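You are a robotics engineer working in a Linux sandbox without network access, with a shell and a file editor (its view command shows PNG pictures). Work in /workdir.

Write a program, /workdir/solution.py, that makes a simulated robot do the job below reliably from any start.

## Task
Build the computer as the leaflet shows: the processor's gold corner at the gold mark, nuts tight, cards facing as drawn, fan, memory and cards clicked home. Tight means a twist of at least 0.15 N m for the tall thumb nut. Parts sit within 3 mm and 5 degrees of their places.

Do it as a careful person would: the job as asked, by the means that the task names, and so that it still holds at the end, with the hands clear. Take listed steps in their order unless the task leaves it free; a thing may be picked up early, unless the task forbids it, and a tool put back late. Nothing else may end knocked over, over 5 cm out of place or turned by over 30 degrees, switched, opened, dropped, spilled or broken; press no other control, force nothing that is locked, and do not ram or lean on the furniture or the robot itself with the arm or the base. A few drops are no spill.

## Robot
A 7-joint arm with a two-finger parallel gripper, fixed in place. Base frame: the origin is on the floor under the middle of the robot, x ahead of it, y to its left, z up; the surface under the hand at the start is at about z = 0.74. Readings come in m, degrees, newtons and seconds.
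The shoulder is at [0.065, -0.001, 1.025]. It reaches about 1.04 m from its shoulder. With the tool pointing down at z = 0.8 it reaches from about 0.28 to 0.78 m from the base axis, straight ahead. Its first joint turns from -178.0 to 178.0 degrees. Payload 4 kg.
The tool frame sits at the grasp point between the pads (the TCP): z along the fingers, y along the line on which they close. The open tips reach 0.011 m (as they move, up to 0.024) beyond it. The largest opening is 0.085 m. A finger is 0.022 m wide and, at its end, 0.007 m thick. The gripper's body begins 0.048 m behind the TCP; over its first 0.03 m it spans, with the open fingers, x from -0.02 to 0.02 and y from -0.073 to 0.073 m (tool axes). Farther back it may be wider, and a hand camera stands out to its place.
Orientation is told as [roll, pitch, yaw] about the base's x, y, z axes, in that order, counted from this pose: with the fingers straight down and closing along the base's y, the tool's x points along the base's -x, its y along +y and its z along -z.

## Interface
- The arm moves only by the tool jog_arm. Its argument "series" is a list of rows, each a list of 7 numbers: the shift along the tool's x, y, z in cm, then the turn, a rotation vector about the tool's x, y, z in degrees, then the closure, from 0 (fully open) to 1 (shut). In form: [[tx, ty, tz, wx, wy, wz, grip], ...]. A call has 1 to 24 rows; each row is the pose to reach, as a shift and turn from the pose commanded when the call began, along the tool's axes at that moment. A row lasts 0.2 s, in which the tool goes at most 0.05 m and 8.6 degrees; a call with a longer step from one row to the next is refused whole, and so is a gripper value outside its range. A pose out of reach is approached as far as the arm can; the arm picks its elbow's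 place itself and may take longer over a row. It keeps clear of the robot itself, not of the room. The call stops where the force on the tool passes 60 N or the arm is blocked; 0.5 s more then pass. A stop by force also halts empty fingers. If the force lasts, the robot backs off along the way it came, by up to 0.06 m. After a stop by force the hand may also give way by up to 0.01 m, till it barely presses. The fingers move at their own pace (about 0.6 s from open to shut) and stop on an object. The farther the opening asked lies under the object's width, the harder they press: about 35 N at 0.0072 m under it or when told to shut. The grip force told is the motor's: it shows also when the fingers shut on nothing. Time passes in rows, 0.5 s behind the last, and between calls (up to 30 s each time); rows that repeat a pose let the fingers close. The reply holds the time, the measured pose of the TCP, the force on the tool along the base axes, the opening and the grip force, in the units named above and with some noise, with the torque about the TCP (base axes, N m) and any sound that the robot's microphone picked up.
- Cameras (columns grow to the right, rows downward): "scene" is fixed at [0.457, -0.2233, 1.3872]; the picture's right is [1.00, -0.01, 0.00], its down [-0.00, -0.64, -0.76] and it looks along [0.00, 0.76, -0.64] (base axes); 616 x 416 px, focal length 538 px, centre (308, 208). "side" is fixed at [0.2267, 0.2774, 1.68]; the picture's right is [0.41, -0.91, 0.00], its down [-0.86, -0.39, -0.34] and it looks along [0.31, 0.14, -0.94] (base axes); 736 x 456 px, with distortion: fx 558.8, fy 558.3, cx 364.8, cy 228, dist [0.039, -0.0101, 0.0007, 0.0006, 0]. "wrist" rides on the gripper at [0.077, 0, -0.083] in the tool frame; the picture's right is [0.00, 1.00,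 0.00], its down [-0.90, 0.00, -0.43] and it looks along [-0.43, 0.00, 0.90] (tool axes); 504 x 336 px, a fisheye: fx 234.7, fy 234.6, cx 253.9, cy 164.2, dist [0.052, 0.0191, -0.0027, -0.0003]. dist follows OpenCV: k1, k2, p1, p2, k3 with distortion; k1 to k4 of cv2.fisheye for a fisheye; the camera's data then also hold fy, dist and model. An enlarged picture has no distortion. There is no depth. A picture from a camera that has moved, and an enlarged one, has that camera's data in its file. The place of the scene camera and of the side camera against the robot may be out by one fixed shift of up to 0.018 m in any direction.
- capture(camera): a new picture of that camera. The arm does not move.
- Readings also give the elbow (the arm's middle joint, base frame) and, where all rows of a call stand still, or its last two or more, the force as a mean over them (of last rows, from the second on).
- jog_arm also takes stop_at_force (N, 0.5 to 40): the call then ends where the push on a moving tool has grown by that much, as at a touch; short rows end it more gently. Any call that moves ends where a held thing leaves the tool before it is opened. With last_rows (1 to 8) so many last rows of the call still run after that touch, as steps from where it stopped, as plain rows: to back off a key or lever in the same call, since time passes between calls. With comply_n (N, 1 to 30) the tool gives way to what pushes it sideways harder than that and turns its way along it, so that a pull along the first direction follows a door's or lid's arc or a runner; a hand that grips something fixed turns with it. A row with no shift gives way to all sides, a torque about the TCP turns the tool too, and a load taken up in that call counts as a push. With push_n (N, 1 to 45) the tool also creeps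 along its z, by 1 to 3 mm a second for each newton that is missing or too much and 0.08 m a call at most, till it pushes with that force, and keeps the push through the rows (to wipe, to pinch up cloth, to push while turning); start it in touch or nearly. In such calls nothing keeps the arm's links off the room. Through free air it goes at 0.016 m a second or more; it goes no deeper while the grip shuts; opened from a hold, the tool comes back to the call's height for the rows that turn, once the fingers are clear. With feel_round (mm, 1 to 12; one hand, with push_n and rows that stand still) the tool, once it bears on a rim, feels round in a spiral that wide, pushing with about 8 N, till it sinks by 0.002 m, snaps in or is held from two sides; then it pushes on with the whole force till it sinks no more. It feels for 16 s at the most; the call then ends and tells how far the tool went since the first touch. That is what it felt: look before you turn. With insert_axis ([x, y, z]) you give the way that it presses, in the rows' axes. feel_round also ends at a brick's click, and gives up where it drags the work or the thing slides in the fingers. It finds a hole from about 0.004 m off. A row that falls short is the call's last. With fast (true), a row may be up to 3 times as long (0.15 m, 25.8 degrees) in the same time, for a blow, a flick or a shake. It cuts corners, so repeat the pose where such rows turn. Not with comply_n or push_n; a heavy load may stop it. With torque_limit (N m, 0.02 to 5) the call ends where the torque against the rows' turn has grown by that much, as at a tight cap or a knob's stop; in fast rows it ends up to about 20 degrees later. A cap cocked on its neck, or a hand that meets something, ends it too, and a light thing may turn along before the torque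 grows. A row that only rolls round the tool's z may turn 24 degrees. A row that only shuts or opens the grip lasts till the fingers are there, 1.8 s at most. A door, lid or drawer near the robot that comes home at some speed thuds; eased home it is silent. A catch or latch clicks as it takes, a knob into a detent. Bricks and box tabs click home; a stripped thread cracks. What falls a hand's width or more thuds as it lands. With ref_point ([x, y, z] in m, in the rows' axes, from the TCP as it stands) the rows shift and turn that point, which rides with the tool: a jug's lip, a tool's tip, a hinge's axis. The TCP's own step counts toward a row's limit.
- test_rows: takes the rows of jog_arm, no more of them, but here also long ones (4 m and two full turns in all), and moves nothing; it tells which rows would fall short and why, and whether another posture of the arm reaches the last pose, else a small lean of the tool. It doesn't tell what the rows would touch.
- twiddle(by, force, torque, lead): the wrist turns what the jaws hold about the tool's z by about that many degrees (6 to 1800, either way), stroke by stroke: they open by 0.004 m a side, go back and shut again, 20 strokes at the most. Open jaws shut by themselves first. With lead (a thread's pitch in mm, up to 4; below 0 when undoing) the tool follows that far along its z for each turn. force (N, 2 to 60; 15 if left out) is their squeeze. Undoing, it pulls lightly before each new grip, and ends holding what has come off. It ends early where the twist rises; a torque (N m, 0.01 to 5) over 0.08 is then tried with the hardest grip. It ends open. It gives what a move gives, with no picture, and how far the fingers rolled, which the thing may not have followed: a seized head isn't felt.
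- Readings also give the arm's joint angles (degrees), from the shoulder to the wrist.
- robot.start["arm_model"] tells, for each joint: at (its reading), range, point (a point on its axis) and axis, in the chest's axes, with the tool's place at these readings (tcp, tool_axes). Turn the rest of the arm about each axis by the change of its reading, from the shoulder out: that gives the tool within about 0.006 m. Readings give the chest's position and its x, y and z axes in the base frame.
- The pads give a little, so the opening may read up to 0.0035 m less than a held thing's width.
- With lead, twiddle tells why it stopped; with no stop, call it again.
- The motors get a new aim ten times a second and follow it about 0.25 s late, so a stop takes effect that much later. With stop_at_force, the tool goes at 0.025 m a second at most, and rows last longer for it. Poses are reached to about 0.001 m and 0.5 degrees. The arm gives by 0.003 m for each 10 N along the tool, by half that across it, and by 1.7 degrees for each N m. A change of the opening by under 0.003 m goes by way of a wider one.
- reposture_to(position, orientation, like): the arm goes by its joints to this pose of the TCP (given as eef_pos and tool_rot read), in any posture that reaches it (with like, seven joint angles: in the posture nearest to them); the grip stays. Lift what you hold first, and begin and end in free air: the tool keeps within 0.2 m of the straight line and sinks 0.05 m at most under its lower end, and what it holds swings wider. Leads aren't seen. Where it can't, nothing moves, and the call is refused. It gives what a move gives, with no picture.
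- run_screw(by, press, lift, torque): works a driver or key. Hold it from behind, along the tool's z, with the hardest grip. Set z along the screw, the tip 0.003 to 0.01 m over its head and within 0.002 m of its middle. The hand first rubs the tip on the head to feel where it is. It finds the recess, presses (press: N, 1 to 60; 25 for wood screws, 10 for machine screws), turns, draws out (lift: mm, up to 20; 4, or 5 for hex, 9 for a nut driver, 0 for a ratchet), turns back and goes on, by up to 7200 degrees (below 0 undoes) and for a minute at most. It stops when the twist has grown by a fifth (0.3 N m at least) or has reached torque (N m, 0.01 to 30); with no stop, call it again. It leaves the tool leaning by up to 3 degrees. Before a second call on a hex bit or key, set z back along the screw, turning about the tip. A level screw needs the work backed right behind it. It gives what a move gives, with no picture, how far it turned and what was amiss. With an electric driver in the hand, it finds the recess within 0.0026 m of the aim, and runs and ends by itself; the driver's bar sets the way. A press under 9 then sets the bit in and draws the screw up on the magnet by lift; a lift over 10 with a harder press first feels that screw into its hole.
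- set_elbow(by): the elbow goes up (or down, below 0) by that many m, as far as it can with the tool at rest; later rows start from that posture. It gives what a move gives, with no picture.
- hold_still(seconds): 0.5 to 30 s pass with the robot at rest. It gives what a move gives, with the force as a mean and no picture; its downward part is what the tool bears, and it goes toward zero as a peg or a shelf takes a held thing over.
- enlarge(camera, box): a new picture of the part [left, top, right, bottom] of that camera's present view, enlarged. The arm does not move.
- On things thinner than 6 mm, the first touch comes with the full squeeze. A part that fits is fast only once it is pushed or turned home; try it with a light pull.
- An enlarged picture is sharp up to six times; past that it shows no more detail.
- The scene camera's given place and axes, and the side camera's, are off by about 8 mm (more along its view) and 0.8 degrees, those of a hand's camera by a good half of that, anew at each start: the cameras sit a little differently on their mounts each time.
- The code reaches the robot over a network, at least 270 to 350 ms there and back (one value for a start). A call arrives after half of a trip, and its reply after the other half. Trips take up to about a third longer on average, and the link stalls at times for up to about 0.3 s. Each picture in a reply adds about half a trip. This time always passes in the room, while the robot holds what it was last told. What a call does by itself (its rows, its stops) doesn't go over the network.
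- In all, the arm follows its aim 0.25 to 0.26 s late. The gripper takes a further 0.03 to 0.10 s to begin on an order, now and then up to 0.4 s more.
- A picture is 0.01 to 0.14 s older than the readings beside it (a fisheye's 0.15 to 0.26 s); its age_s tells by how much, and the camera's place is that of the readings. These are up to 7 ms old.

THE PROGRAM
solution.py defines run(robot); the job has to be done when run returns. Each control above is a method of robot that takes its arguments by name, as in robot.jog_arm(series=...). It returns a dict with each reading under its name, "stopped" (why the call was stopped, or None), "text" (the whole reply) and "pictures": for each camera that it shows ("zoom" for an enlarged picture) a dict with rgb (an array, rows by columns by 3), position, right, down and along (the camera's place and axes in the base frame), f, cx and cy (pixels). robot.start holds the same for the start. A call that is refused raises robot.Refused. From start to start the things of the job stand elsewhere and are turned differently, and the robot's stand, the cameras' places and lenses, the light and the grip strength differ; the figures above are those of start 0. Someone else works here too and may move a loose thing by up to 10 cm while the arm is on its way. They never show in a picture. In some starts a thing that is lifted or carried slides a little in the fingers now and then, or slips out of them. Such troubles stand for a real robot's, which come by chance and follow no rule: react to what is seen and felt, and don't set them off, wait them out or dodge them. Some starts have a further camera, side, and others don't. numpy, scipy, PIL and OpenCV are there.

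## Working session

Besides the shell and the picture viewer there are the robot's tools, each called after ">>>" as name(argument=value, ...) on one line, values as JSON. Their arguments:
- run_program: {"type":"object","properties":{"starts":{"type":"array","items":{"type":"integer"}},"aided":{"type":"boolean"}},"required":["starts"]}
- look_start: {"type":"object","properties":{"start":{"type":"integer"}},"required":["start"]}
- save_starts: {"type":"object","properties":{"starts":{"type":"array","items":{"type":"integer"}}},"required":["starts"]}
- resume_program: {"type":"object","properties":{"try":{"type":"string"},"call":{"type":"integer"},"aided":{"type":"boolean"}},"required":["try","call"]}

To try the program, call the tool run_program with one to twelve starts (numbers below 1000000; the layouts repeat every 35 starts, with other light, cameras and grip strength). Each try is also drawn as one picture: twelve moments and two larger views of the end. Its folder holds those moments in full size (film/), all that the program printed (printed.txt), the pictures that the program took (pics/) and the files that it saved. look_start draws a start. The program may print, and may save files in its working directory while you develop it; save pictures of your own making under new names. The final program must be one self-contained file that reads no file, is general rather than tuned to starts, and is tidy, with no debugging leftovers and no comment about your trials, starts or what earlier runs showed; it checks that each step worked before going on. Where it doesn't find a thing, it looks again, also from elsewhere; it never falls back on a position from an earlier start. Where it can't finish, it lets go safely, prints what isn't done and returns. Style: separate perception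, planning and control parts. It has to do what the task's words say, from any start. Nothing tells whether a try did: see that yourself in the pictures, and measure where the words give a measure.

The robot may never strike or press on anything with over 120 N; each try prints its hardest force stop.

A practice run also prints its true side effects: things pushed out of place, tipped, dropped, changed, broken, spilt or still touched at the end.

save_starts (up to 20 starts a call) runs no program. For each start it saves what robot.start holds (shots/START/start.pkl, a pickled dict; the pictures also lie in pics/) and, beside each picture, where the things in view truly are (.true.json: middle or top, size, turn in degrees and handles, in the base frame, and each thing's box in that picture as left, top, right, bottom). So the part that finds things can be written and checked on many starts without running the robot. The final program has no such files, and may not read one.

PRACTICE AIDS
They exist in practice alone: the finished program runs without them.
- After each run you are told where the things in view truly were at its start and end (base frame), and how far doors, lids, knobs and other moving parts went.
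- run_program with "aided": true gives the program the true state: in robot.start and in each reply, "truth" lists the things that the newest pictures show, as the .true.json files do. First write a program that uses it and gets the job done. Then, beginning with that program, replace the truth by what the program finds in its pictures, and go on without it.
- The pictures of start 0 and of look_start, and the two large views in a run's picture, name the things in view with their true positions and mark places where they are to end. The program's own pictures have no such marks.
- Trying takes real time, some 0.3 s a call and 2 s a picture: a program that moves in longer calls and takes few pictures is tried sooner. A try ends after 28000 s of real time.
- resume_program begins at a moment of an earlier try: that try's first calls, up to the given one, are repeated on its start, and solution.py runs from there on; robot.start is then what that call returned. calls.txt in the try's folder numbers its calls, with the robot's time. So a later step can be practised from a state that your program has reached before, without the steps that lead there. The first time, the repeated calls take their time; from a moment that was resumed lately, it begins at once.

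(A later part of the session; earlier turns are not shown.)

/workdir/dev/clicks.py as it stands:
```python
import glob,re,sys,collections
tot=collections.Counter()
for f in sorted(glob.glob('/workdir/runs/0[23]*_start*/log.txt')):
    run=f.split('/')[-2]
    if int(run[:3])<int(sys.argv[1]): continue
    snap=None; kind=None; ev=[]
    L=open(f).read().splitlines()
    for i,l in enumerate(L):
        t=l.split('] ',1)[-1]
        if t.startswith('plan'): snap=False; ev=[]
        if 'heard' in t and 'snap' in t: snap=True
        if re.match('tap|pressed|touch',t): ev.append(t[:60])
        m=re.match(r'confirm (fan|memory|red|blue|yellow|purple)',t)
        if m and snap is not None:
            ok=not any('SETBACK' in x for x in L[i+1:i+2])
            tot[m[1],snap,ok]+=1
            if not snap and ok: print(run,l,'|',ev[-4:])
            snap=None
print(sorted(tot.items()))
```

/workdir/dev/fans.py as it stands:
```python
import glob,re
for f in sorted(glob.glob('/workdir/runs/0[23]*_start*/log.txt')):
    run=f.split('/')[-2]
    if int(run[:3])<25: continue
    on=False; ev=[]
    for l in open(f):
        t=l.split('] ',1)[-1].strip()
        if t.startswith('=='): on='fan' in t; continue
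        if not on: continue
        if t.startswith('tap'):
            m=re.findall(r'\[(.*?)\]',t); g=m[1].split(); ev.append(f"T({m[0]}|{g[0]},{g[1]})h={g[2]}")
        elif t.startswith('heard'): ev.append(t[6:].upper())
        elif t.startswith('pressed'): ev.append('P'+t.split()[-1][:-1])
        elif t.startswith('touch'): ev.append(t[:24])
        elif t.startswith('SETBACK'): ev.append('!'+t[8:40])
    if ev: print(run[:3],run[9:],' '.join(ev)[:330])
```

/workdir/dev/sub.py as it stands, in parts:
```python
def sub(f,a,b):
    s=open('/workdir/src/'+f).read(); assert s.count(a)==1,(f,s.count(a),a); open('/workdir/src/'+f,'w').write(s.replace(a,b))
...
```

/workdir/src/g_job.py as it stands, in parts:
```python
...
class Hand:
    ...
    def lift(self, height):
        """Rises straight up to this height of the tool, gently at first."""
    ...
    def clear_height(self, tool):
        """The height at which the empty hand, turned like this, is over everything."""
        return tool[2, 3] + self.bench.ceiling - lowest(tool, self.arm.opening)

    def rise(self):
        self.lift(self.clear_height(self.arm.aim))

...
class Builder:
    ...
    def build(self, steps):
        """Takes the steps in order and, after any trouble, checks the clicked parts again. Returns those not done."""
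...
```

```bash
cd /workdir; for r in runs/039*; do echo "$(basename $r) snap $(grep -c 'heard.*snap' $r/log.txt) pop $(grep -c 'heard.*pop' $r/log.txt) other: $(grep heard $r/log.txt | grep -v 'snap$' | sed 's/.*heard//' | tr '\n' ' ') tight $(grep twiddle $r/log.txt | grep -c 'torque asked')"; done; grep -h twiddle runs/039*/log.txt | grep -v "None$" | sed 's/.*twiddle \[[^]]*\] [0-9.]* [-0-9.]* //' | sed 's/[0-9]\+ strokes/N strokes/' | cut -c1-130 | sort | uniq -c | sort -rn | head; python dev/clicks.py 39; python dev/fans.py | grep ^039; awk '/== processor/{p=1} /== heat/{p=0} p' runs/039_start208/log.txt | cut -c1-150 | head -30
```

```text
039_start206 snap 9 pop 0 other:  tight 4
039_start207 snap 9 pop 0 other:  tight 4
039_start208 snap 9 pop 0 other:  tight 4
039_start209 snap 9 pop 0 other:  tight 4
039_start210 snap 9 pop 0 other:  tight 4
039_start211 snap 9 pop 0 other:  tight 4
039_start212 snap 9 pop 0 other:  tight 4
039_start213 snap 9 pop 0 other:  tight 4
039_start214 snap 9 pop 0 other:  tight 4
039_start215 snap 9 pop 0 other:  tight 4
039_start216 snap 9 pop 0 other:  tight 4
039_start217 snap 9 pop 0 other:  tight 4
     48 the twist at the wrist rose to the torque asked for
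[(('blue', True, True), 12), (('fan', True, True), 12), (('memory', True, True), 48), (('purple', True, True), 12), (('red', True, True), 12), (('yellow', True, True), 12)]
039 206 SNAP T(0 0|-0.3,-0.3)h=-0.
039 207 SNAP T(0 0|0.6,-0.1)h=0.1
039 208 T(0 0|-0.2,1.8)h=4. T(1.4 0. |0.9,0.1)h=1.2 SNAP touch [-0.8  1.4  0.4 -0 P18.1
039 209 T(0 0|-0.1,0.3)h=1.3 SNAP touch [ 0.1 -0.6  0.2  0 P18.4
039 210 SNAP T(0 0|0.1,-0.4)h=-0.1
039 211 SNAP T(0 0|-0.7,-0.2)h=0.2
039 212 SNAP T(0 0|-0.5,-0.3)h=0.5
039 213 SNAP T(0 0|-0.1,0.3)h=0.3
039 214 SNAP T(0 0|0.,0.1)h=0.3
039 215 SNAP T(0 0|-0.2,0.3)h=0.4
039 216 SNAP T(0 0|-0.7,0.1)h=0.2
039 217 T(0 0|0.5,0.1)h=1.9 SNAP touch [-0.7  0.1  0.2 -0 P18.2
[46 94s] == processor
[52 136s] measure processor 0.82 [-0.2  0.1  0.4] 0.46 10.39
[52 136s] plan 1 lean 0.00 0.00 to [-0. 32.] 0.00 area 65.00
[55 146s] hover [-0.2 -0.1  0. ] 0.83 0.60
[56 149s] SETBACK the fingers met something beside the processor
[64 171s] board [-0.1  0.   0. ] 0.99
[70 183s] measure processor 0.82 [0.1 0.  0.2] 0.66 10.24
[70 183s] plan 1 lean 0.00 0.00 to [-0.1 32. ] 0.00 area 65.00
[73 193s] hover [-0.2 -0.4  0. ] 0.78 0.44
[75 198s] grip [-0.1 -0.6 -0.5 -0.  -0.2 -0.1] [-0.  -0.7 -0.9 -0.  -0.1 -0.1] 37.80 38.40 [ 0.1  0.1 -0. ]
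[80 207s] board [-0.1  0.1 -0. ] 1.00
[82 214s] tap [0 0] [-0.3 -0.4 -0.4 -0.3 -0.2 -0.1] [0.1 0.5 0.6]
[91 233s] board [-0.  -0.1 -0.2] 0.74
[97 245s] board [ 0.2 -0.1  0.2] 1.00
[97 245s] confirm processor [ 0.1 -0.2 -0.2] 0.55 0.86
```

View /workdir/runs/039_start206/film.png

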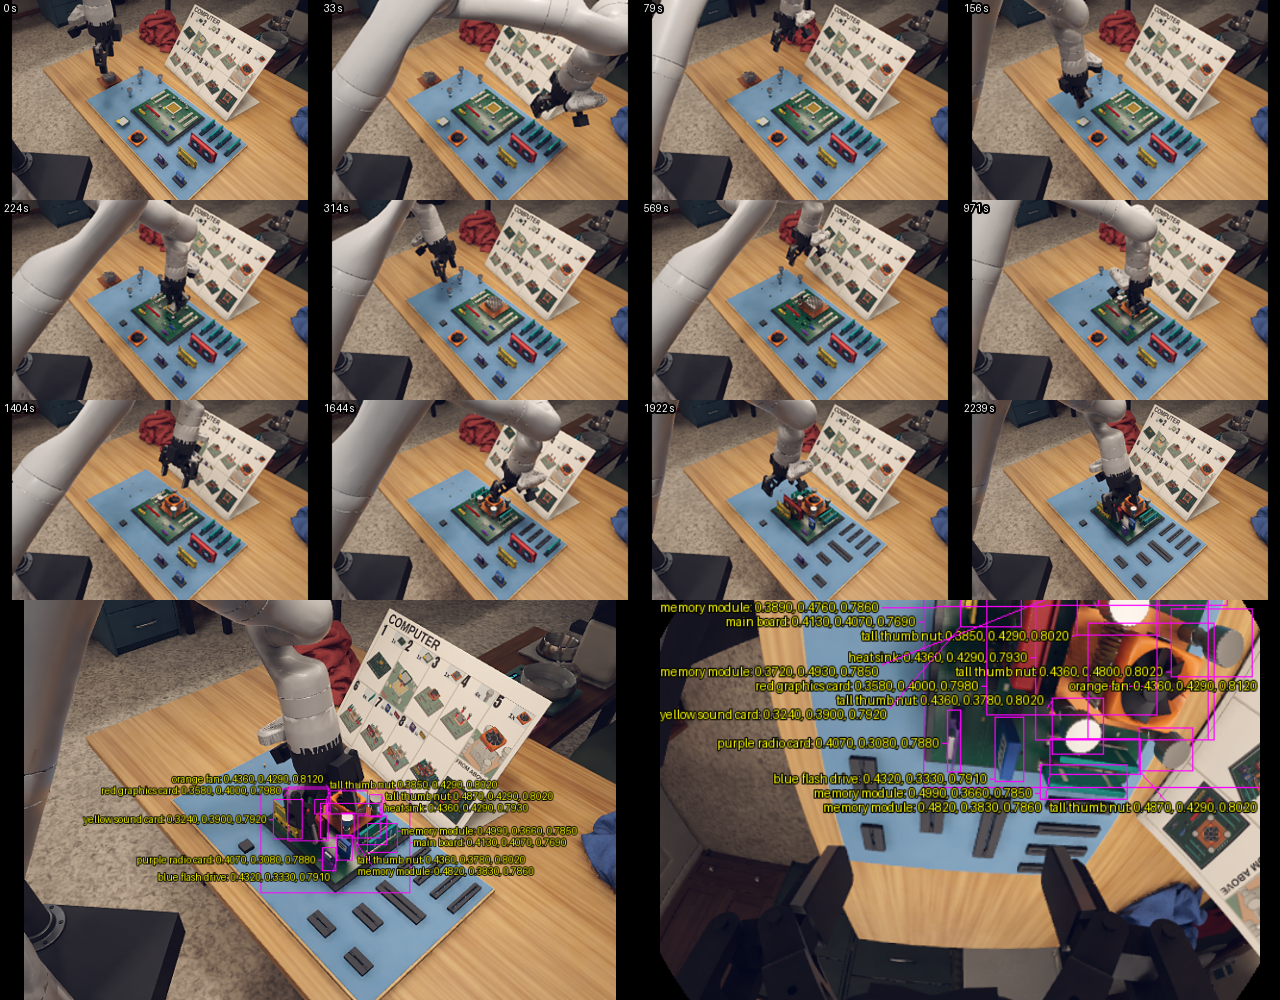

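```bash
cd /workdir; ls; wc -l src/*; grep -n "def run" -A70 src/g_job.py | tail -120
```

```text
__pycache__
build.py
dev
exp
mont.py
pics
runs
shots
solution.py
src
start0
v
      0 src/__pycache__
    205 src/a_geometry.py
    181 src/b_kit.py
    162 src/c_fit.py
     93 src/d1_board.py
    212 src/d2_parts.py
    100 src/e1_plan.py
    308 src/e2_grips.py
    110 src/f_arm.py
    537 src/g_job.py
   1908 total
516:def run(robot):
517-    """Finds the board and the parts, and fits the parts in the leaflet's order."""
518-    robot = watch(robot)  #dev
519-    arm = Arm(robot)
520-    scout = Scout(robot, arm)
521-    WATCH.update(scout=scout, arm=arm)  #dev
522-    for spin in (0, 20, 40, 10, 30):
523-        try:
524-            steps = leaflet_steps(scout.find_board(spin))
525-            scout.survey([kind for kind, _ in steps])
526-            break
527-        except Setback as setback:
528-            print(f'Setback while looking round: {setback}.')
529-    else:
530-        print('Nothing is done: the board could not be made out.')
531-        return
532-    builder = Builder(scout, Hand(arm, scout))
533-    WATCH.update(hand=builder.hand)  #dev
534-    steps = choose(steps)  #dev
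535-    left = builder.build(steps)
536-    WATCH['save']()  #dev
537-    print('Not done: ' + ', '.join(kind.name for kind, _ in left) if left else 'The computer is built.')wc: src/__pycache__: Is a directory
```

```bash
cd /workdir; cat src/f_arm.py src/g_job.py
```

```text
from e1_plan import *
#>>

# ----------------------------------------------------------------- control

class Arm:
    """Moves the tool along poses given in the base frame."""

    def __init__(self, robot):
        self.robot, self.reach = robot, Reach(robot.start)
        self.clicks = 0  # how many catches were heard to take, less those heard to let go
        self._read(robot.start)
        self.aim, self.doubt = self.pose, 1.
        self.closure = float(np.clip(1 - self.opening / WIDEST, 0, 1))

    def _read(self, reply):
        self.reply, self.joints = reply, np.array(reply['joint angles'])
        axes = Rotation.from_euler('xyz', reply['tool_rot'], degrees=True).as_matrix()
        self.pose = frame(1000 * np.array(reply['eef_pos']), axes) @ FLIP
        self.opening = 1000 * reply['opening']
        self.force = np.array(reply.get('mean force', reply['force']))
        heard = str(reply.get('heard'))
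        self.clicks += heard.count('snap') - heard.count('pop')

    def _call(self, name, **arguments):
        try:
            self._read(getattr(self.robot, name)(**arguments))
        except self.robot.Refused as refusal:
            raise Setback(f'the robot refused a move ({refusal})') from refusal
        return self.reply['stopped']

    def command(self, name, **arguments):
        """Runs one of the robot's own routines; returns why it stopped, if it did."""
        stopped = self._call(name, **arguments)
        self.aim, self.doubt = self.pose, 1.
        return stopped

    def jog(self, poses, opening=None, at_rest=True, **options):
        """One call with a row for each pose; returns why it stopped, if it did.

        Rows count from the commanded pose, which the robot doesn't tell. The aim is an
        estimate of it, drawn towards the measured pose whenever the arm rests freely.
        """
        if opening is not None:
            self.closure = float(np.clip(1 - opening / WIDEST, 0, 1))
        steps = [gap(self.aim, pose) for pose in poses]
        stopped = self._call('jog_arm', series=[[*(step[:3] / 10).tolist(), *step[3:].tolist(), self.closure]
                                                for step in steps], **options)
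        off = gap(poses[-1], self.pose)
        self.doubt += .02 + ((norm(steps[-1][:3]) + 3 * norm(steps[-1][3:])) / 100) ** 2
        free = at_rest and norm(self.force) < 4
        if stopped or 'push_n' in options or free and abs(off).max() > 3:
            self.aim, self.doubt = self.pose, 1.
        elif free:
            self.doubt /= self.doubt + 1
            self.aim = poses[-1] @ nudge(self.doubt * off)
        else:
            self.aim = poses[-1]
        if stopped and 'left the tool' in stopped:
            raise Setback('the part slipped out of the fingers')
        return stopped

    def follow(self, goals, opening=None, step=40., **options):
        """Goes through the goals on straight lines; returns why it stopped, if it did."""
        poses, at, roll = [], self.aim, self.joints[6]
        for goal in goals:
            line, roll = self.reach.line(at, goal, roll, step)
            poses, at = poses + line, goal
        poses += [at] * (2 if step > 10 else 1 if step > 2 else 0)
        while poses:
            count = min(24, len(poses))
            while norm(gap(self.aim, poses[count - 1])[3:]) > 165:
                count -= 1
            stopped = self.jog(poses[:count], opening, count == len(poses), **options)
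            if stopped:
                return stopped
            poses = poses[count:]
        return None

    def move(self, *goals, opening=None, step=40., **options):
        """Like follow, where the way should be free."""
        stopped = self.follow(goals, opening, step, **options)
        if stopped:
            raise Setback(f'the arm stopped on its way ({stopped.split(";")[0]})')

    def grip(self, opening):
        self.jog([self.aim], opening)

    def press(self, force):
        """Presses straight down, giving way sideways, and then takes the pressure off again."""
        self.jog([self.aim] * 18, push_n=force, comply_n=2, insert_axis=(-self.aim[2, :3]).tolist())
        note('pressed', self.force)  #dev
        self.ease()

    def ease(self):
        """Gives way till the tool bears next to nothing."""
        for _ in range(10):
            if norm(self.force) < 2.5:
                break
            self.jog([shift(*(.4 * self.force)) @ self.aim] * 3, at_rest=False)
            note('  ease', self.force)  #dev
        self.aim, self.doubt = self.pose, 1.

    def straighten(self):
        """Brings the elbow up over the line from the shoulder to the hand."""
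        if self.joints[1] < 0 or abs(self.joints[2]) > 40:
            goal = self.reach.tidy(self.pose)
            self.command('reposture_to', position=(goal[:3, 3] / 1000).tolist(),
                         orientation=Rotation.from_matrix((goal @ FLIP)[:3, :3]).as_euler('xyz', degrees=True).tolist(),
                         like=[self.reach.azimuth(goal), 25., 0., 80., 0., 75., self.reach.roll(goal)])
from d2_parts import *
from e2_grips import *
from f_arm import *
#>>

class Scout:
    """Takes the hand's camera round the bench and keeps the bench up to date."""
    TILES = ((200, 45), (190, -115), (-20, -130), (-240, -105), (-240, 50))
    FAR_TILES = ((-390, 70), (-390, -110), (-100, 110), (0, 10), (110, 130), (330, 50), (330, -110))

    def __init__(self, robot, arm):
        self.robot, self.arm, self.eye, self.bench = robot, arm, Eye(robot, arm), None

    def view(self, target, radius, distance, roll, slant=0., aside=0.):
        tool = viewpoint(self.arm.reach, self.eye.mount, target, distance, roll, self.bench.ceiling, slant, aside)
        self.arm.move(tool, opening=WIDEST)
        return self.eye.look(target, radius)

    def views(self, target, radius, distance):
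        """Slanted views from three sides."""
        rolls = (-100, 0, 100) if self.arm.joints[6] < 0 else (100, 0, -100)
        return [self.view(target, radius, distance, roll, -15) for roll in rolls]

    def tile_views(self, tiles):
        return [view for x, y in tiles for view in self.views(apply(self.bench.mat, [x, y, 15]), 135, 270)]

    def screened(self, views):
        """The views with everything in them that the bench knows of."""
        bench = self.bench
        return [view.screened(bench.floors(), -.5).screened(bench.fixtures(), 1).screened(bench.parts, 2.5)
                for view in views]

    def find_board(self, spin):
        """Spots the board from afar, then measures it and the camera's mounting from close by.

        Returns the processor's place on the board, as the gold mark shows it.
        """
        scene = View(self.robot.capture(camera='scene')['pictures']['scene'])
        self.bench = Bench(spot_board(scene, (0, 0, 750), 750, range(-180, 180, 4), 4)[1])
        self.arm.straighten()
        views = [self.view(apply(self.bench.board, [0, 0, SLOT_TOP]), 170, 300, 130 - spin)]
        board = spot_board(views[0], self.bench.board[:3, 3], 70, yaw_of(self.bench.board) + np.arange(-8, 9, 2), 3)[1]
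        views += [self.view(apply(board, [0, 0, SLOT_TOP]), 125, distance, roll + spin * np.sign(-roll), *stand)
                  for distance, roll, *stand in ((230, 100, 10, 100), (190, 60, -25, 0), (230, 1, 10, -100),
                                                 (150, -40, 0, 0), (230, -85, -20, 100), (190, -125, 15, -60))]
        board, self.eye.correction = calibrate(views, board)
        self.bench, self.eye.gains = Bench(board), white_balance(views, board)
        note('gains', self.eye.gains * 100)  #dev
        for view in views:
            view.balance(self.eye.gains)
        return inv(board) @ gold_mark(views, board @ raised(SOCKET, BOARD_TOP))

    def track_board(self, views, others=(), starts=()):
        """Follows the shifts that pushing gives the board. Returns the share of its edges that show."""
        bench = self.bench
        views = [view.screened([*bench.parts, *others], 1) for view in views]
        board, _, support = max((adjust(views, BOARD, start, (1, 1, 0, 0, 0, .2), (8, 5, 3, 2))
                                 for start in (bench.board, *starts)), key=lambda fit: fit[2])
        note('board', gap(bench.board, board)[[0, 1, 5]], support)  #dev
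        if support > .55:
            bench.shift_board(board)
        return support

    def find_board_again(self):
        """Measures the board anew, and seeks it round about if it isn't where it was."""
        board = self.bench.board
        views = self.views(apply(board, [0, 0, SLOT_TOP]), 170, 300)
        if self.track_board(views) < .85:
            spotted = [spot_board(view, board[:3, 3], 120, yaw_of(board) + np.arange(-30, 31), 2)[1] for view in views]
            self.track_board(views, starts=spotted)
            self.track_board(views)

    def survey(self, wanted):
        """Looks over the mat and around it for the parts."""
        bench = self.bench
        views, doubtful = self.screened(self.tile_views(self.TILES)), []
        for kind in sorted(wanted, key=lambda kind: kind is NUT):
            part = sight(views, kind, bench.ground(), BENCH_AREA)
            note('survey', kind.name, bench.on_mat(part.middle), part.merit, tilt_of(part.pose))  #dev
            if part.merit > POSSIBLE / 2:
                (bench.add if part.merit > LIKELY else doubtful.append)(part)
                views = [view.screened([part], 3) for view in views]
        for guess in doubtful:
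            if part := self.measure(guess):
                bench.add(part)

    def measure(self, guess, again=True):
        """The part that shows from close by about where the guess is, or None."""
        bench, kind = self.bench, guess.kind
        views = self.screened(self.views(guess.middle, kind.shape.radius + 18, 190))
        area, ground = bench.on_mat(guess.middle) + [[-20], [20]], bench.ground()
        part = search(views, kind, ground, [*scatter(kind, ground, area, 10000), jitter(guess, 6), [guess.pose]])
        note('measure', kind.name, part.merit, part.middle - guess.middle, tilt_of(part.pose), part.middle[2] - kind.shape.size[2] / 2 - bench.level)  #dev
        if part.merit < POSSIBLE:
            return None
        if again and norm(part.middle - guess.middle) > 14:
            return self.measure(part, False)
        part = settle(views, part, ground)
        if kind is SINK:
            part.pose = along_fins(views, part.pose)
        elif kind is NUT:
            way = np.cross(UP, part.pose[:3, 2]) if tilt_of(part.pose) > 5 else bench.board[:3, 1]
            part.pose = part.pose @ turn('z', np.degrees(np.arctan2(*(way @ part.pose[:3, 1::-1]))) - 90)
        check(part)  #dev
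        return part

    def seek(self, kind, tiles):
        """A part of this kind that the bench doesn't know of, around these places on the mat, or None."""
        views = self.screened(self.tile_views(tiles))
        area = np.clip([np.min(tiles, 0) - 130, np.max(tiles, 0) + 130], *BENCH_AREA)
        for _ in range(3):
            guess = sight(views, kind, self.bench.ground(), area)
            note('seek', kind.name, self.bench.on_mat(guess.middle), guess.merit, tilt_of(guess.pose))  #dev
            if guess.merit < POSSIBLE / 2:
                return None
            if part := self.measure(guess):
                return part
            views = [view.screened([guess], 3) for view in views]
        return None

    def find(self, kind):
        """A loose part of this kind, freshly measured: the one last in hand, or the nearest to the board."""
        bench, part = self.bench, None
        loose = [part for part in bench.parts if part.kind is kind and not part.seated]
        if loose:
            guess = min(loose, key=lambda part: (not part.handled, norm(bench.on_mat(part.middle))))
            bench.parts.remove(guess)
            part = guess.merit and self.measure(guess) or self.seek(kind, [bench.on_mat(guess.middle)])
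        part = part or self.seek(kind, (*self.TILES, (0, 10))) or self.seek(kind, self.FAR_TILES)
        if not part:
            raise Setback(f'the {kind.name} is nowhere to be seen')
        part.handled = True
        bench.add(part)
        return part

    def confirm(self, part):
        """Checks by sight that the part is in its seat; if it isn't, it counts as loose again."""
        bench, kind = self.bench, part.kind
        views = self.views(part.middle, kind.shape.radius + 30, 190)
        if self.track_board(views) < .75:
            self.find_board_again()
        bench.parts.remove(part)
        views = self.screened(views)
        seen = search(views, kind, bench.ground(), [jitter(part, 3)])
        seen = max(seen, polish(views, kind, part.pose, FREE / 4), key=lambda match: match.merit)
        if kind is SINK:
            seen.pose = along_fins(views, seen.pose)
        off, angle = kind.misfit(part.pose, seen.pose)
        note('confirm', kind.name, off, angle, seen.merit)  #dev
        fastened = kind is NUT or SEATINGS[kind].clicks
        shows, placed = seen.merit > POSSIBLE, norm(off) < (3 if fastened else 1.6) and angle < (6 if fastened else 3)
        if shows and placed or part.fast and seen.merit < SURE:
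            if kind is SINK:
                part.pose = shift(*(seen.pose - part.pose)[:2, 3]) @ part.pose
            bench.parts.append(part)
            return
        bench.parts.append(replace(seen if shows else part, seated=False, fast=False, handled=True))
        raise Setback(f'the {kind.name} does not show in its place')


class Hand:
    """Takes, carries and fits parts."""
    TAPS = [(0, 0), *((r * np.cos(a), r * np.sin(a)) for r, count in ((1.4, 6), (2.7, 11))
                      for a in np.arange(count) * 4 * np.pi / count * (1 if count % 2 else .5))]
    PUSHES = [(0, 0), (2.5, 0), (-2.5, 0), (0, 2), (0, -2), (5, 0), (-5, 0)]
    PITCH = .8
    TWISTS = [(.25, 2.5), (.25, 0), (.25, -1), (.21, -1), (.19, -1), (.18, -1)]  # N m, and the next grip's height

    def __init__(self, arm, scout):
        self.arm, self.scout, self.bench = arm, scout, scout.bench
        self.load = None  # the transfer under way
        self.width = self.squeeze = 0.  # the opening and the force with which its part is held
        self.earlier_clicks = 0

    @property
    def clicked(self):
        """Whether the part last put was heard to click, and not to come undone again."""
        return self.arm.clicks > self.earlier_clicks

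    @property
    def carried(self):
        return self.arm.pose @ self.load.held

    def lift(self, height):
        """Rises straight up to this height of the tool, gently at first."""
        arm = self.arm
        rise = height - arm.aim[2, 3]
        if rise > 1:
            arm.move(raised(arm.aim, min(20, rise)), step=4, stop_at_force=12)
        if rise > 21:
            arm.move(arm.reach.drawn_in(raised(arm.aim, height - arm.aim[2, 3])), step=20)

    def clear_height(self, tool):
< truncated lines 304-351 >
...d.name}')
        transfer.held = inv(nudge(gap(tool, arm.pose) * [1, 0, 1, 0, 1, 0])) @ transfer.held
        self.load, self.width, self.squeeze = transfer, arm.opening, arm.reply['gripper_force']
        self.bench.parts.remove(part)

    def holds(self):
        return self.load is not None and self.arm.opening > self.width - max(2.5, self.width / 3)

    def tool_at(self, height, aside=(0, 0)):
        """The tool's pose that has the load this high over its goal, and this far aside."""
        load, goal = self.load, self.load.goal.pose
        pose = shift(*apply(turn('z', yaw_of(goal)), [*aside, height])) @ goal
        return self.arm.reach.leaned(pose @ inv(load.held), apply(pose, load.part.kind.foot))

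    def height(self):
        """How far over its goal the load is, if it hasn't slid in the fingers."""
        middle = self.load.part.shape.middle
        return (apply(self.carried, middle) - apply(self.load.goal.pose, middle))[2]

    def bring(self):
        """Carries the load over its goal, and checks there where the board is."""
        arm, load, bench = self.arm, self.load, self.bench
        if self.travel(self.tool_at(load.goal.fit.hover + 4)):
            arm.move(raised(arm.aim, 6), step=2)
        if not self.holds():
            raise Setback(f'the {load.part.kind.name} is no longer in the fingers')
        if load.goal.is_seat:
            seat = inv(bench.board) @ load.goal.pose
            view = self.scout.eye.look(apply(load.goal.pose, load.part.kind.foot), 90)
            if self.scout.track_board([view], [Thing(load.part.shape, self.carried)]) < .55:
                raise Setback('the board does not show where it was')
            load.goal.pose = bench.board @ seat

    def tap(self, aside, start):
        """Lowers the load from the start's height till it rests on something; returns how high that is."""
        arm = self.arm
        if start is not None:
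            arm.follow([self.tool_at(start, aside)], step=1, stop_at_force=6)
        arm.follow([self.tool_at(-5, aside)], step=.5, stop_at_force=3.5)
        note('tap', np.array(aside), gap(self.load.goal.pose, self.carried), arm.force)  #dev
        return self.height()

    def comes_up(self, height):
        """Tries to lift the load by this much with a light pull; returns whether it came."""
        stuck = self.arm.follow([raised(self.arm.aim, height)], step=1, stop_at_force=7)
        if stuck:
            self.arm.ease()
        return not stuck

    def guide(self):
        """Pushes the load lightly into the funnel that it rests in; returns whether it went in.

        A card that is askew turns part of the way under the push, which tells how to turn it further.
        """
        goal = self.load.goal
        for _ in range(3):
            self.arm.press(12)
            off = self.carried @ inv(goal.pose)
            note('guided', gap(goal.pose, self.carried))  #dev
            if self.height() < goal.fit.caught + .5:
                return True
            if abs(yaw_of(off)) < .25:
                break
            aside = (apply(off, middle := apply(goal.pose, self.load.part.shape.middle)) - middle)[:2]
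            goal.pose = shift(*aside) @ about(middle, turn('z', yaw_of(off) + .7 * np.sign(yaw_of(off)))) @ goal.pose
            if self.tap((0, 0), goal.fit.hover - 2) < goal.fit.caught:
                return True
        return False

    def put(self):
        """Brings the load into its goal by feel: it taps around till it drops in, or pushes till it clicks."""
        arm, load, fit = self.arm, self.load, self.load.goal.fit
        off, angle = load.part.kind.misfit(load.goal.pose, self.carried)
        in_place = ((fit.clicks or load.part.kind is NUT) and norm(off[:2]) < 1.5 and angle < 4
                    and off[2] < (6.5 if fit.push else fit.caught + .3))
        if not in_place:
            self.bring()
        self.earlier_clicks, heights = arm.clicks, {}
        start = None if in_place else max(fit.hover - 1.5, self.height() - 5.5)
        fingers_bear = -self.bench.relief().room(self.tool_at(0)[None], hand_shape(round(self.width)).skin, 0)[0]
        for aside in self.PUSHES if fit.push else self.TAPS:
            if heights and max(heights.values()) - min(heights.values()) > fit.rim:
                aside = min(heights, key=heights.get)
            heights[aside] = height = self.tap(aside, start)
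            if self.clicked:
                return
            if height > fit.hover + 16 or fit.push and height < -3 or not self.holds():
                break
            if fit.push:
                arm.press(min(fit.push, self.squeeze - 2) if fit.thumb else fit.push)
                if self.clicked or fit.thumb and self.height() < height - 2:
                    return
            elif height < max(fit.caught, fingers_bear + .8, max(heights.values()) - fit.rim):
                return
            elif height < fit.funnel and self.guide():
                return
            start = max(fit.hover - 2, max(heights.values()) + 3)
            if not self.comes_up(start - self.height()) and fit.push:
                return
        raise Setback(f'the {load.part.kind.name} does not go into its place')

    def press_home(self, part):
        """Presses the part, which stands in its seat, down with the shut finger tips."""
        arm = self.arm
        tip = [-11 * np.clip(arm.aim[2, 0] / .07, -1, 1), 0, tip_depth(0)]
        on_top = shift(*apply(part.pose, part.kind.foot * [1, 1, 0]) - apply(arm.aim, tip)) @ arm.aim
        arm.move(raised(arm.aim, on_top[2, 3] + 12 - arm.aim[2, 3]), step=4)
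        arm.move(raised(on_top, 12), opening=0, step=4)
        arm.grip(0)
        arm.follow([raised(on_top, -3)], step=.5, stop_at_force=3.5)
        note('touch', gap(on_top, arm.pose))  #dev
        arm.press(SEATINGS[part.kind].thumb)

    def shove(self, part, start, end):
        """Pushes the part along with the shut fingers."""
        arm = self.arm
        if self.travel(start, 0):
            raise Setback(f'the hand met something beside the {part.kind.name}')
        arm.follow([end], step=2, stop_at_force=8)
        part.pose = shift(*(arm.pose - start)[:2, 3]) @ part.pose
        arm.follow([shift(*3 * unit((start - end)[:3, 3])) @ arm.aim], step=2)
        self.rise()

    def tighten(self):
        """Runs the nut that the fingers hold down its stud until it is tight."""
        arm, load = self.arm, self.load
        on_stud = load.goal.pose @ load.pinch.stance(0, 0)
        self.let_go(False)
        for twist, height in self.TWISTS:
            stopped = arm.command('twiddle', by=1080, force=15, torque=twist, lead=self.PITCH)
            note('twiddle', (arm.pose[:3, 3] - on_stud[:3, 3]), tilt_of(arm.pose), arm.reply['fingers rolled'], stopped)  #dev
            arm.grip(self.width + 8)
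            felt = re.search(r'([\d.]+) N m', stopped or '')
            if stopped and ('torque asked for' in stopped or felt and float(felt[1]) >= .18):
                return
            if stopped:
                break
            arm.move(arm.reach.leaned(arm.reach.facing(on_stud[:3, 3] + height * UP, arm.joints[6])), step=2)
        raise Setback('the nut does not come tight')

    def let_go(self, open_fingers=True):
        """Leaves the load where it is."""
        load = self.load
        self.bench.parts.append(replace(load.part, pose=self.carried, merit=load.part.merit * self.holds()))
        self.load = None
        if open_fingers:
            self.arm.grip(load.release)

    def deliver(self, transfer):
        """Takes the part to its goal, fastens it there if that is its seat, and withdraws."""
        self.take(transfer)
        practice(self)  #dev
        self.put()
        if transfer.goal.is_seat and transfer.part.kind is NUT:
            self.tighten()
        else:
            self.let_go()
        part = self.bench.parts[-1]
        part.pose, part.seated = transfer.goal.pose, transfer.goal.is_seat
        if transfer.goal.fit.thumb and not self.clicked:
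            self.press_home(part)
        self.rise()
        part.fast = part.seated and (part.kind is NUT or self.clicked)

    def withdraw(self):
        """Gets the hand empty and clear after a setback. What it holds goes back to where it came from."""
        arm, load = self.arm, self.load
        arm.ease()
        if self.holds() and norm(gap(load.part.pose, self.carried)[:3]) > 4:
            load.goal = Place(load.part.pose, IN_HOLDER if self.bench.on_stand(load.part) else IN_THE_OPEN)
            with suppress(Setback):
                self.put()
            with suppress(Setback):
                arm.follow([raised(arm.aim, -60)], step=1, stop_at_force=3)
        if self.load:
            self.let_go(self.holds())
        arm.follow([arm.reach.drawn_in(raised(arm.aim, max(0, self.clear_height(arm.aim) - arm.aim[2, 3])))], step=4)
        arm.straighten()


# ----------------------------------------------------------------- the job

def card_seats(kind, colour):
    return [(kind, shift(x, y, SLOT_TOP - 5) @ turn('z', 90 * (width > length)) @ shift(*-kind.foot))
            for x, y, length, width in SLOTS[colour][0]]


def leaflet_steps(mark):
    """The parts in the leaflet's order, each with its seat on the board."""
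    memory = sorted(card_seats(MEMORY, 'white'), key=lambda step: (step[1][0, 3] > 0, abs(step[1][0, 3])))
    return [(PROCESSOR, raised(mark, 26.5 - BOARD_TOP)), (SINK, raised(SOCKET, 29.5)),
            *((NUT, raised(STUDS[k], 72.2)) for k in (0, 2, 1, 3)), (FAN, raised(SOCKET, 68.5)), *memory,
            *card_seats(RED, 'red'), *card_seats(BLUE, 'blue'),
            *card_seats(YELLOW, 'yellow'), *card_seats(PURPLE, 'purple')]


class Builder:
    """Fits the parts one by one, and tries again after setbacks."""

    def __init__(self, scout, hand):
        self.scout, self.hand, self.bench, self.troubled = scout, hand, scout.bench, False

    def free_spots(self, planner):
        """A few empty places on the mat where the planner's part would be handy."""
        bench, radius = self.bench, min(planner.part.shape.radius + 5, 36)
        low, high = MAT.corners.min(0)[:2] + radius, MAT.corners.max(0)[:2] - radius
        places = lattice((*low, 0), (*high, 0), 15)
        places = places[planner.relief.at(places, int(radius)) == 0]
        room = sum(planner.relief.at(places, margin) <= 0 for margin in (30, 45, 60, 75))
        places = apply(bench.mat, places)
        places = places[np.argsort(abs(norm((places - planner.reach.shoulder)[:, :2], axis=1) - 500) / 60 - room)]
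        views, spots = self.scout.tile_views([bench.on_mat(places[0])]) if len(places) else [], []
        for place in places:
            if all(norm(place - spot) > 40 for spot in spots) and looks_empty(views, place, radius):
                spots.append(place)
        note('spots', [bench.on_mat(s) for s in spots[:3]])  #dev
        return spots[:3]

    def advance(self, kind, seat, variety):
        """Brings a part of this kind one move nearer to the seat."""
        bench, hand = self.bench, self.hand
        planner = Planner(hand.arm.reach, bench, self.scout.find(kind), variety)
        target = bench.board @ seat
        for sink in (part for part in bench.parts if kind is FAN and part.kind is SINK and part.seated):
            target[:2, 3] = sink.pose[:2, 3]
        transfer = (planner.first_move(planner.stages(target, []))
                    or planner.first_move(planner.stages(target, self.free_spots(planner))))
        if not transfer:
            if stroke := planner.shove():
                note('shove', bench.on_mat(stroke[0][:3, 3]), bench.on_mat(stroke[1][:3, 3]))  #dev
                hand.shove(planner.part, *stroke)
            raise Setback(f'the fingers have no room at the {kind.name}')
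        note('plan', PINCHES[kind].index(transfer.pinch), 'lean', 180 - tilt_of(transfer.part.pose @ inv(transfer.held)), 180 - tilt_of(transfer.goal.pose @ inv(transfer.held)), 'to', bench.on_mat(transfer.goal.pose[:3, 3]), tilt_of(transfer.goal.pose), 'area', transfer.pinch.grasp(inv(transfer.held)[None])[0])  #dev
        hand.deliver(transfer)

    def install(self, kind, seat):
        """Sees to it that a part of this kind is in the seat. Returns whether it is."""
        note('==', kind.name)  #dev
        setbacks = silent = 0
        for attempt in range(24):
            try:
                if part := self.bench.occupant(kind, seat):
                    self.scout.confirm(part)
                    if part.fast or not SEATINGS[kind].clicks or silent == 3:
                        return True
                    part.seated, silent = False, silent + 1
                    raise Setback('no click was heard')
                self.advance(kind, seat, 10. * (setbacks + attempt // 5))
            except Setback as setback:
                print(f'Setback with the {kind.name}: {setback}.')
                note('SETBACK', setback)  #dev
                setbacks, self.troubled = setbacks + 1, True
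                with suppress(Setback):
                    self.hand.withdraw()
                    self.scout.find_board_again()
                if setbacks == 9:
                    break
        if WATCH.get('go on'): note('FAILED', kind.name); return True  #dev
        return False

    def build(self, steps):
        """Takes the steps in order and, after any trouble, checks the clicked parts again. Returns those not done."""
        for done, step in enumerate(steps):
            if not self.install(*step):
                return steps[done:]
        clicking = [(kind, seat) for kind, seat in steps if SEATINGS[kind].clicks]
        if self.hand.arm.clicks < len(clicking):
            self.troubled = True
            for fan in (part for part in self.bench.parts if part.kind is FAN):
                fan.fast = False  # its clips let go at a touch, and that doesn't show
        for step in clicking * self.troubled:
            self.install(*step)
        return [step for step in clicking if not ((part := self.bench.occupant(*step)) and part.fast)]


def run(robot):
    """Finds the board and the parts, and fits the parts in the leaflet's order."""
    robot = watch(robot)  #dev
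    arm = Arm(robot)
    scout = Scout(robot, arm)
    WATCH.update(scout=scout, arm=arm)  #dev
    for spin in (0, 20, 40, 10, 30):
        try:
            steps = leaflet_steps(scout.find_board(spin))
            scout.survey([kind for kind, _ in steps])
            break
        except Setback as setback:
            print(f'Setback while looking round: {setback}.')
    else:
        print('Nothing is done: the board could not be made out.')
        return
    builder = Builder(scout, Hand(arm, scout))
    WATCH.update(hand=builder.hand)  #dev
    steps = choose(steps)  #dev
    left = builder.build(steps)
    WATCH['save']()  #dev
    print('Not done: ' + ', '.join(kind.name for kind, _ in left) if left else 'The computer is built.')
```

```bash
cd /workdir; sed -n 188,245p src/g_job.py; grep -n "def drawn_in" -A14 src/*.py; grep -n "def viewpoint" -A28 src/*.py; grep -n "ceiling" src/*.py
```

```text
        if rise > 1:
            arm.move(raised(arm.aim, min(20, rise)), step=4, stop_at_force=12)
        if rise > 21:
            arm.move(arm.reach.drawn_in(raised(arm.aim, height - arm.aim[2, 3])), step=20)

    def clear_height(self, tool):
        """The height at which the empty hand, turned like this, is over everything."""
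        return tool[2, 3] + self.bench.ceiling - lowest(tool, self.arm.opening)

    def rise(self):
        self.lift(self.clear_height(self.arm.aim))

    def carrying_height(self, tool):
        """The height at which hand and load pass over everything on the way to the pose."""
        arm, load, relief = self.arm, self.load, self.bench.relief()
        way = np.array([arm.aim, *arm.reach.line(arm.aim, tool, arm.joints[6], 10)[0]])
        cloud = np.r_[hand_shape(round(arm.opening)).skin, apply(load.held, load.part.shape.skin)]
        room = np.minimum(relief.room(way, cloud, 12) - 15, apply(way, cloud)[..., 2].min(1) - self.bench.level - 50)
        return (way[:, 2, 3] - room).max()

    def travel(self, tool, opening=None):
        """Comes down to the pose from above. A load is carried low."""
        arm = self.arm
        height = self.carrying_height(tool) if self.load else max(map(self.clear_height, (arm.aim, tool)))
        self.lift(height if self.load else self.clear_height(arm.aim))
        above = arm.reach.drawn_in(raised(tool, max(0., height - tool[2, 3])))
        arm.move(above, opening=opening, step=25 if self.load else 40)
        return arm.follow([arm.reach.leaned(tool)], step=5, stop_at_force=6)

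    def take(self, transfer):
        """Looks once more from just above the part, grips it and checks the grip by its width."""
        arm, part, pinch = self.arm, transfer.part, transfer.pinch
        tool = part.pose @ inv(transfer.held)
        way_up = unit(UP - tool[2, 1] * tool[:3, 1])
        top = apply(part.pose, part.shape.corners)[:, 2].max()
        if self.travel(shift(*(way_up * (top + 10 - lowest(tool, pinch.width)))) @ tool, pinch.opening):
            raise Setback(f'the hand met something over the {part.kind.name}')
        view = self.scout.eye.look(part.middle, part.shape.radius + 12)
        view = view.screened([*self.bench.fixtures(), *(other for other in self.bench.parts if other is not part)], 1)
        sideways = np.r_[1.5 * abs(1 - abs(part.pose[2, :3])), 0, 0, 0]
        seen, _, support = adjust([view], part.shape, part.pose, sideways)
        note('hover', gap(part.pose, seen)[:3], support, polish([view], part.kind, part.pose, np.zeros(6)).merit)  #dev
        in_sight = len(view.edges(part.shape, part.pose, 15)[0]) > 30
        if in_sight and (support < .35 or norm(gap(part.pose, seen)[:3]) > 2.5):
            raise Setback(f'the {part.kind.name} has moved')
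        arm.follow([arm.reach.leaned(tool)], step=2, stop_at_force=5)
        off = gap(tool, arm.pose)
        if abs(off[:3]).max() > 2.5:
            raise Setback(f'the fingers met something beside the {part.kind.name}')
        arm.grip(0)
        note('grip', off, gap(tool, arm.pose), arm.opening, arm.reply['gripper_force'], arm.force)  #dev
        if abs(arm.opening - pinch.width) > 3:
            arm.grip(pinch.opening)
            raise Setback(f'the fingers did not close on the {part.kind.name}')
        transfer.held = inv(nudge(gap(tool, arm.pose) * [1, 0, 1, 0, 1, 0])) @ transfer.held
        self.load, self.width, self.squeeze = transfer, arm.opening, arm.reply['gripper_force']
        self.bench.parts.remove(part)

src/e1_plan.py:61:    def drawn_in(self, tool):
src/e1_plan.py-62-        """The pose, shifted towards the robot as little as brings the wrist within reach."""
src/e1_plan.py-63-        while norm(self.wrist(tool)) > self.span - 4 and norm(self.wrist(tool)[:2]) > 200:
src/e1_plan.py-64-            tool = shift(*(-2 * self.outward(tool[:3, 3]))) @ tool
src/e1_plan.py-65-        return tool
src/e1_plan.py-66-
src/e1_plan.py-67-    def facing(self, place, roll, lean=(0., 0.)):
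src/e1_plan.py-68-        """The tool at this place, turned so that the last joint reads about roll."""
src/e1_plan.py-69-        return tool_pose(place, roll - 180 + self.azimuth(tool_pose(place, 0, lean)), lean)
src/e1_plan.py-70-
src/e1_plan.py-71-    def tidy(self, tool):
src/e1_plan.py-72-        """A pose at the same place that is well within the last joint's range."""
src/e1_plan.py-73-        return self.facing(tool[:3, 3], np.clip(self.roll(tool), -130, 130), yaw_and_lean(tool)[1])
src/e1_plan.py-74-
src/e1_plan.py-75-    def line(self, start, goal, roll, step):
src/e1_plan.py:92:def viewpoint(reach, mount, target, distance, roll, clear_of, slant=0., aside=0.):
src/e1_plan.py-93-    """A pose from which the camera sees the target past the open fingers, with the hand above clear_of."""
src/e1_plan.py-94-    sight = apply(frame(axes=mount[:3, :3]), [0, -np.sin(np.radians(12)), np.cos(np.radians(12))])
src/e1_plan.py-95-    while True:
src/e1_plan.py-96-        ahead = mount[:3, 3] + distance * sight + [0, aside, 0]
src/e1_plan.py-97-        tool = reach.leaned(reach.facing(target, roll) @ turn('y', slant) @ shift(*-ahead), target)
src/e1_plan.py-98-        if lowest(tool, WIDEST) >= clear_of:
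src/e1_plan.py-99-            return tool
src/e1_plan.py-100-        distance += 10
src/e2_grips.py:118:    def ceiling(self):
src/g_job.py:15:        tool = viewpoint(self.arm.reach, self.eye.mount, target, distance, roll, self.bench.ceiling, slant, aside)
src/g_job.py:195:        return tool[2, 3] + self.bench.ceiling - lowest(tool, self.arm.opening)
```

```bash
cd /workdir/dev && python - <<'E'
from sub import *
sub('g_job.py', """    def rise(self):
        self.lift(self.clear_height(self.arm.aim))
""", """    def rise(self, spare=0.):
        self.lift(self.clear_height(self.arm.aim) + spare)
""")
sub('g_job.py', """    left = builder.build(steps)
""", """    left = builder.build(steps)
    with suppress(Setback):
        builder.hand.rise(100)
""")
E
cd /workdir && python build.py && grep -n "note(\|WATCH\|#dev\|check(part\|practice\|watch(" solution.py; wc -l solution.py; python -m pyflakes solution.py 2>/dev/null | head; python -c "import ast;ast.parse(open('solution.py').read())"; tail -25 solution.py; head -40 solution.py; cp solution.py dev/final_040.py; cp -r src dev/src_040
```

```text
1869 lines
1869 solution.py
                fan.fast = False  # its clips let go at a touch, and that doesn't show
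        for step in clicking * self.troubled:
            self.install(*step)
        return [step for step in clicking if not ((part := self.bench.occupant(*step)) and part.fast)]


def run(robot):
    """Finds the board and the parts, and fits the parts in the leaflet's order."""
    arm = Arm(robot)
    scout = Scout(robot, arm)
    for spin in (0, 20, 40, 10, 30):
        try:
            steps = leaflet_steps(scout.find_board(spin))
            scout.survey([kind for kind, _ in steps])
            break
        except Setback as setback:
            print(f'Setback while looking round: {setback}.')
    else:
        print('Nothing is done: the board could not be made out.')
        return
    builder = Builder(scout, Hand(arm, scout))
    left = builder.build(steps)
    with suppress(Setback):
        builder.hand.rise(100)
    print('Not done: ' + ', '.join(kind.name for kind, _ in left) if left else 'The computer is built.')
"""Builds the computer that the leaflet shows.

Lengths are in mm and angles in degrees. Poses are 4 x 4 matrices in the
robot's base frame. The file has five parts: geometry, the kit's shapes,
perception, planning and control; the job itself is at the end.
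"""
import re
from contextlib import suppress
from copy import copy
from dataclasses import dataclass, replace
from functools import cache, cached_property, lru_cache, partial
from itertools import chain, islice

import cv2
import numpy as np
from scipy.optimize import least_squares
from scipy.spatial.transform import Rotation


class Setback(Exception):
    """A step did not work as expected; it may be tried again."""


# ---------------------------------------------------------------- geometry

UP = np.array([0., 0., 1.])
norm = np.linalg.norm


def unit(v):
    return v / (norm(v, axis=-1, keepdims=True) + 1e-12)


def wrap(angle, period=360):
    return (angle + period / 2) % period - period / 2


def frame(place=(0, 0, 0), axes=np.eye(3)):
    pose = np.zeros((*np.shape(place)[:-1], 4, 4))
    pose[..., :3, :3], pose[..., :3, 3], pose[..., 3, 3] = axes, place, 1
```

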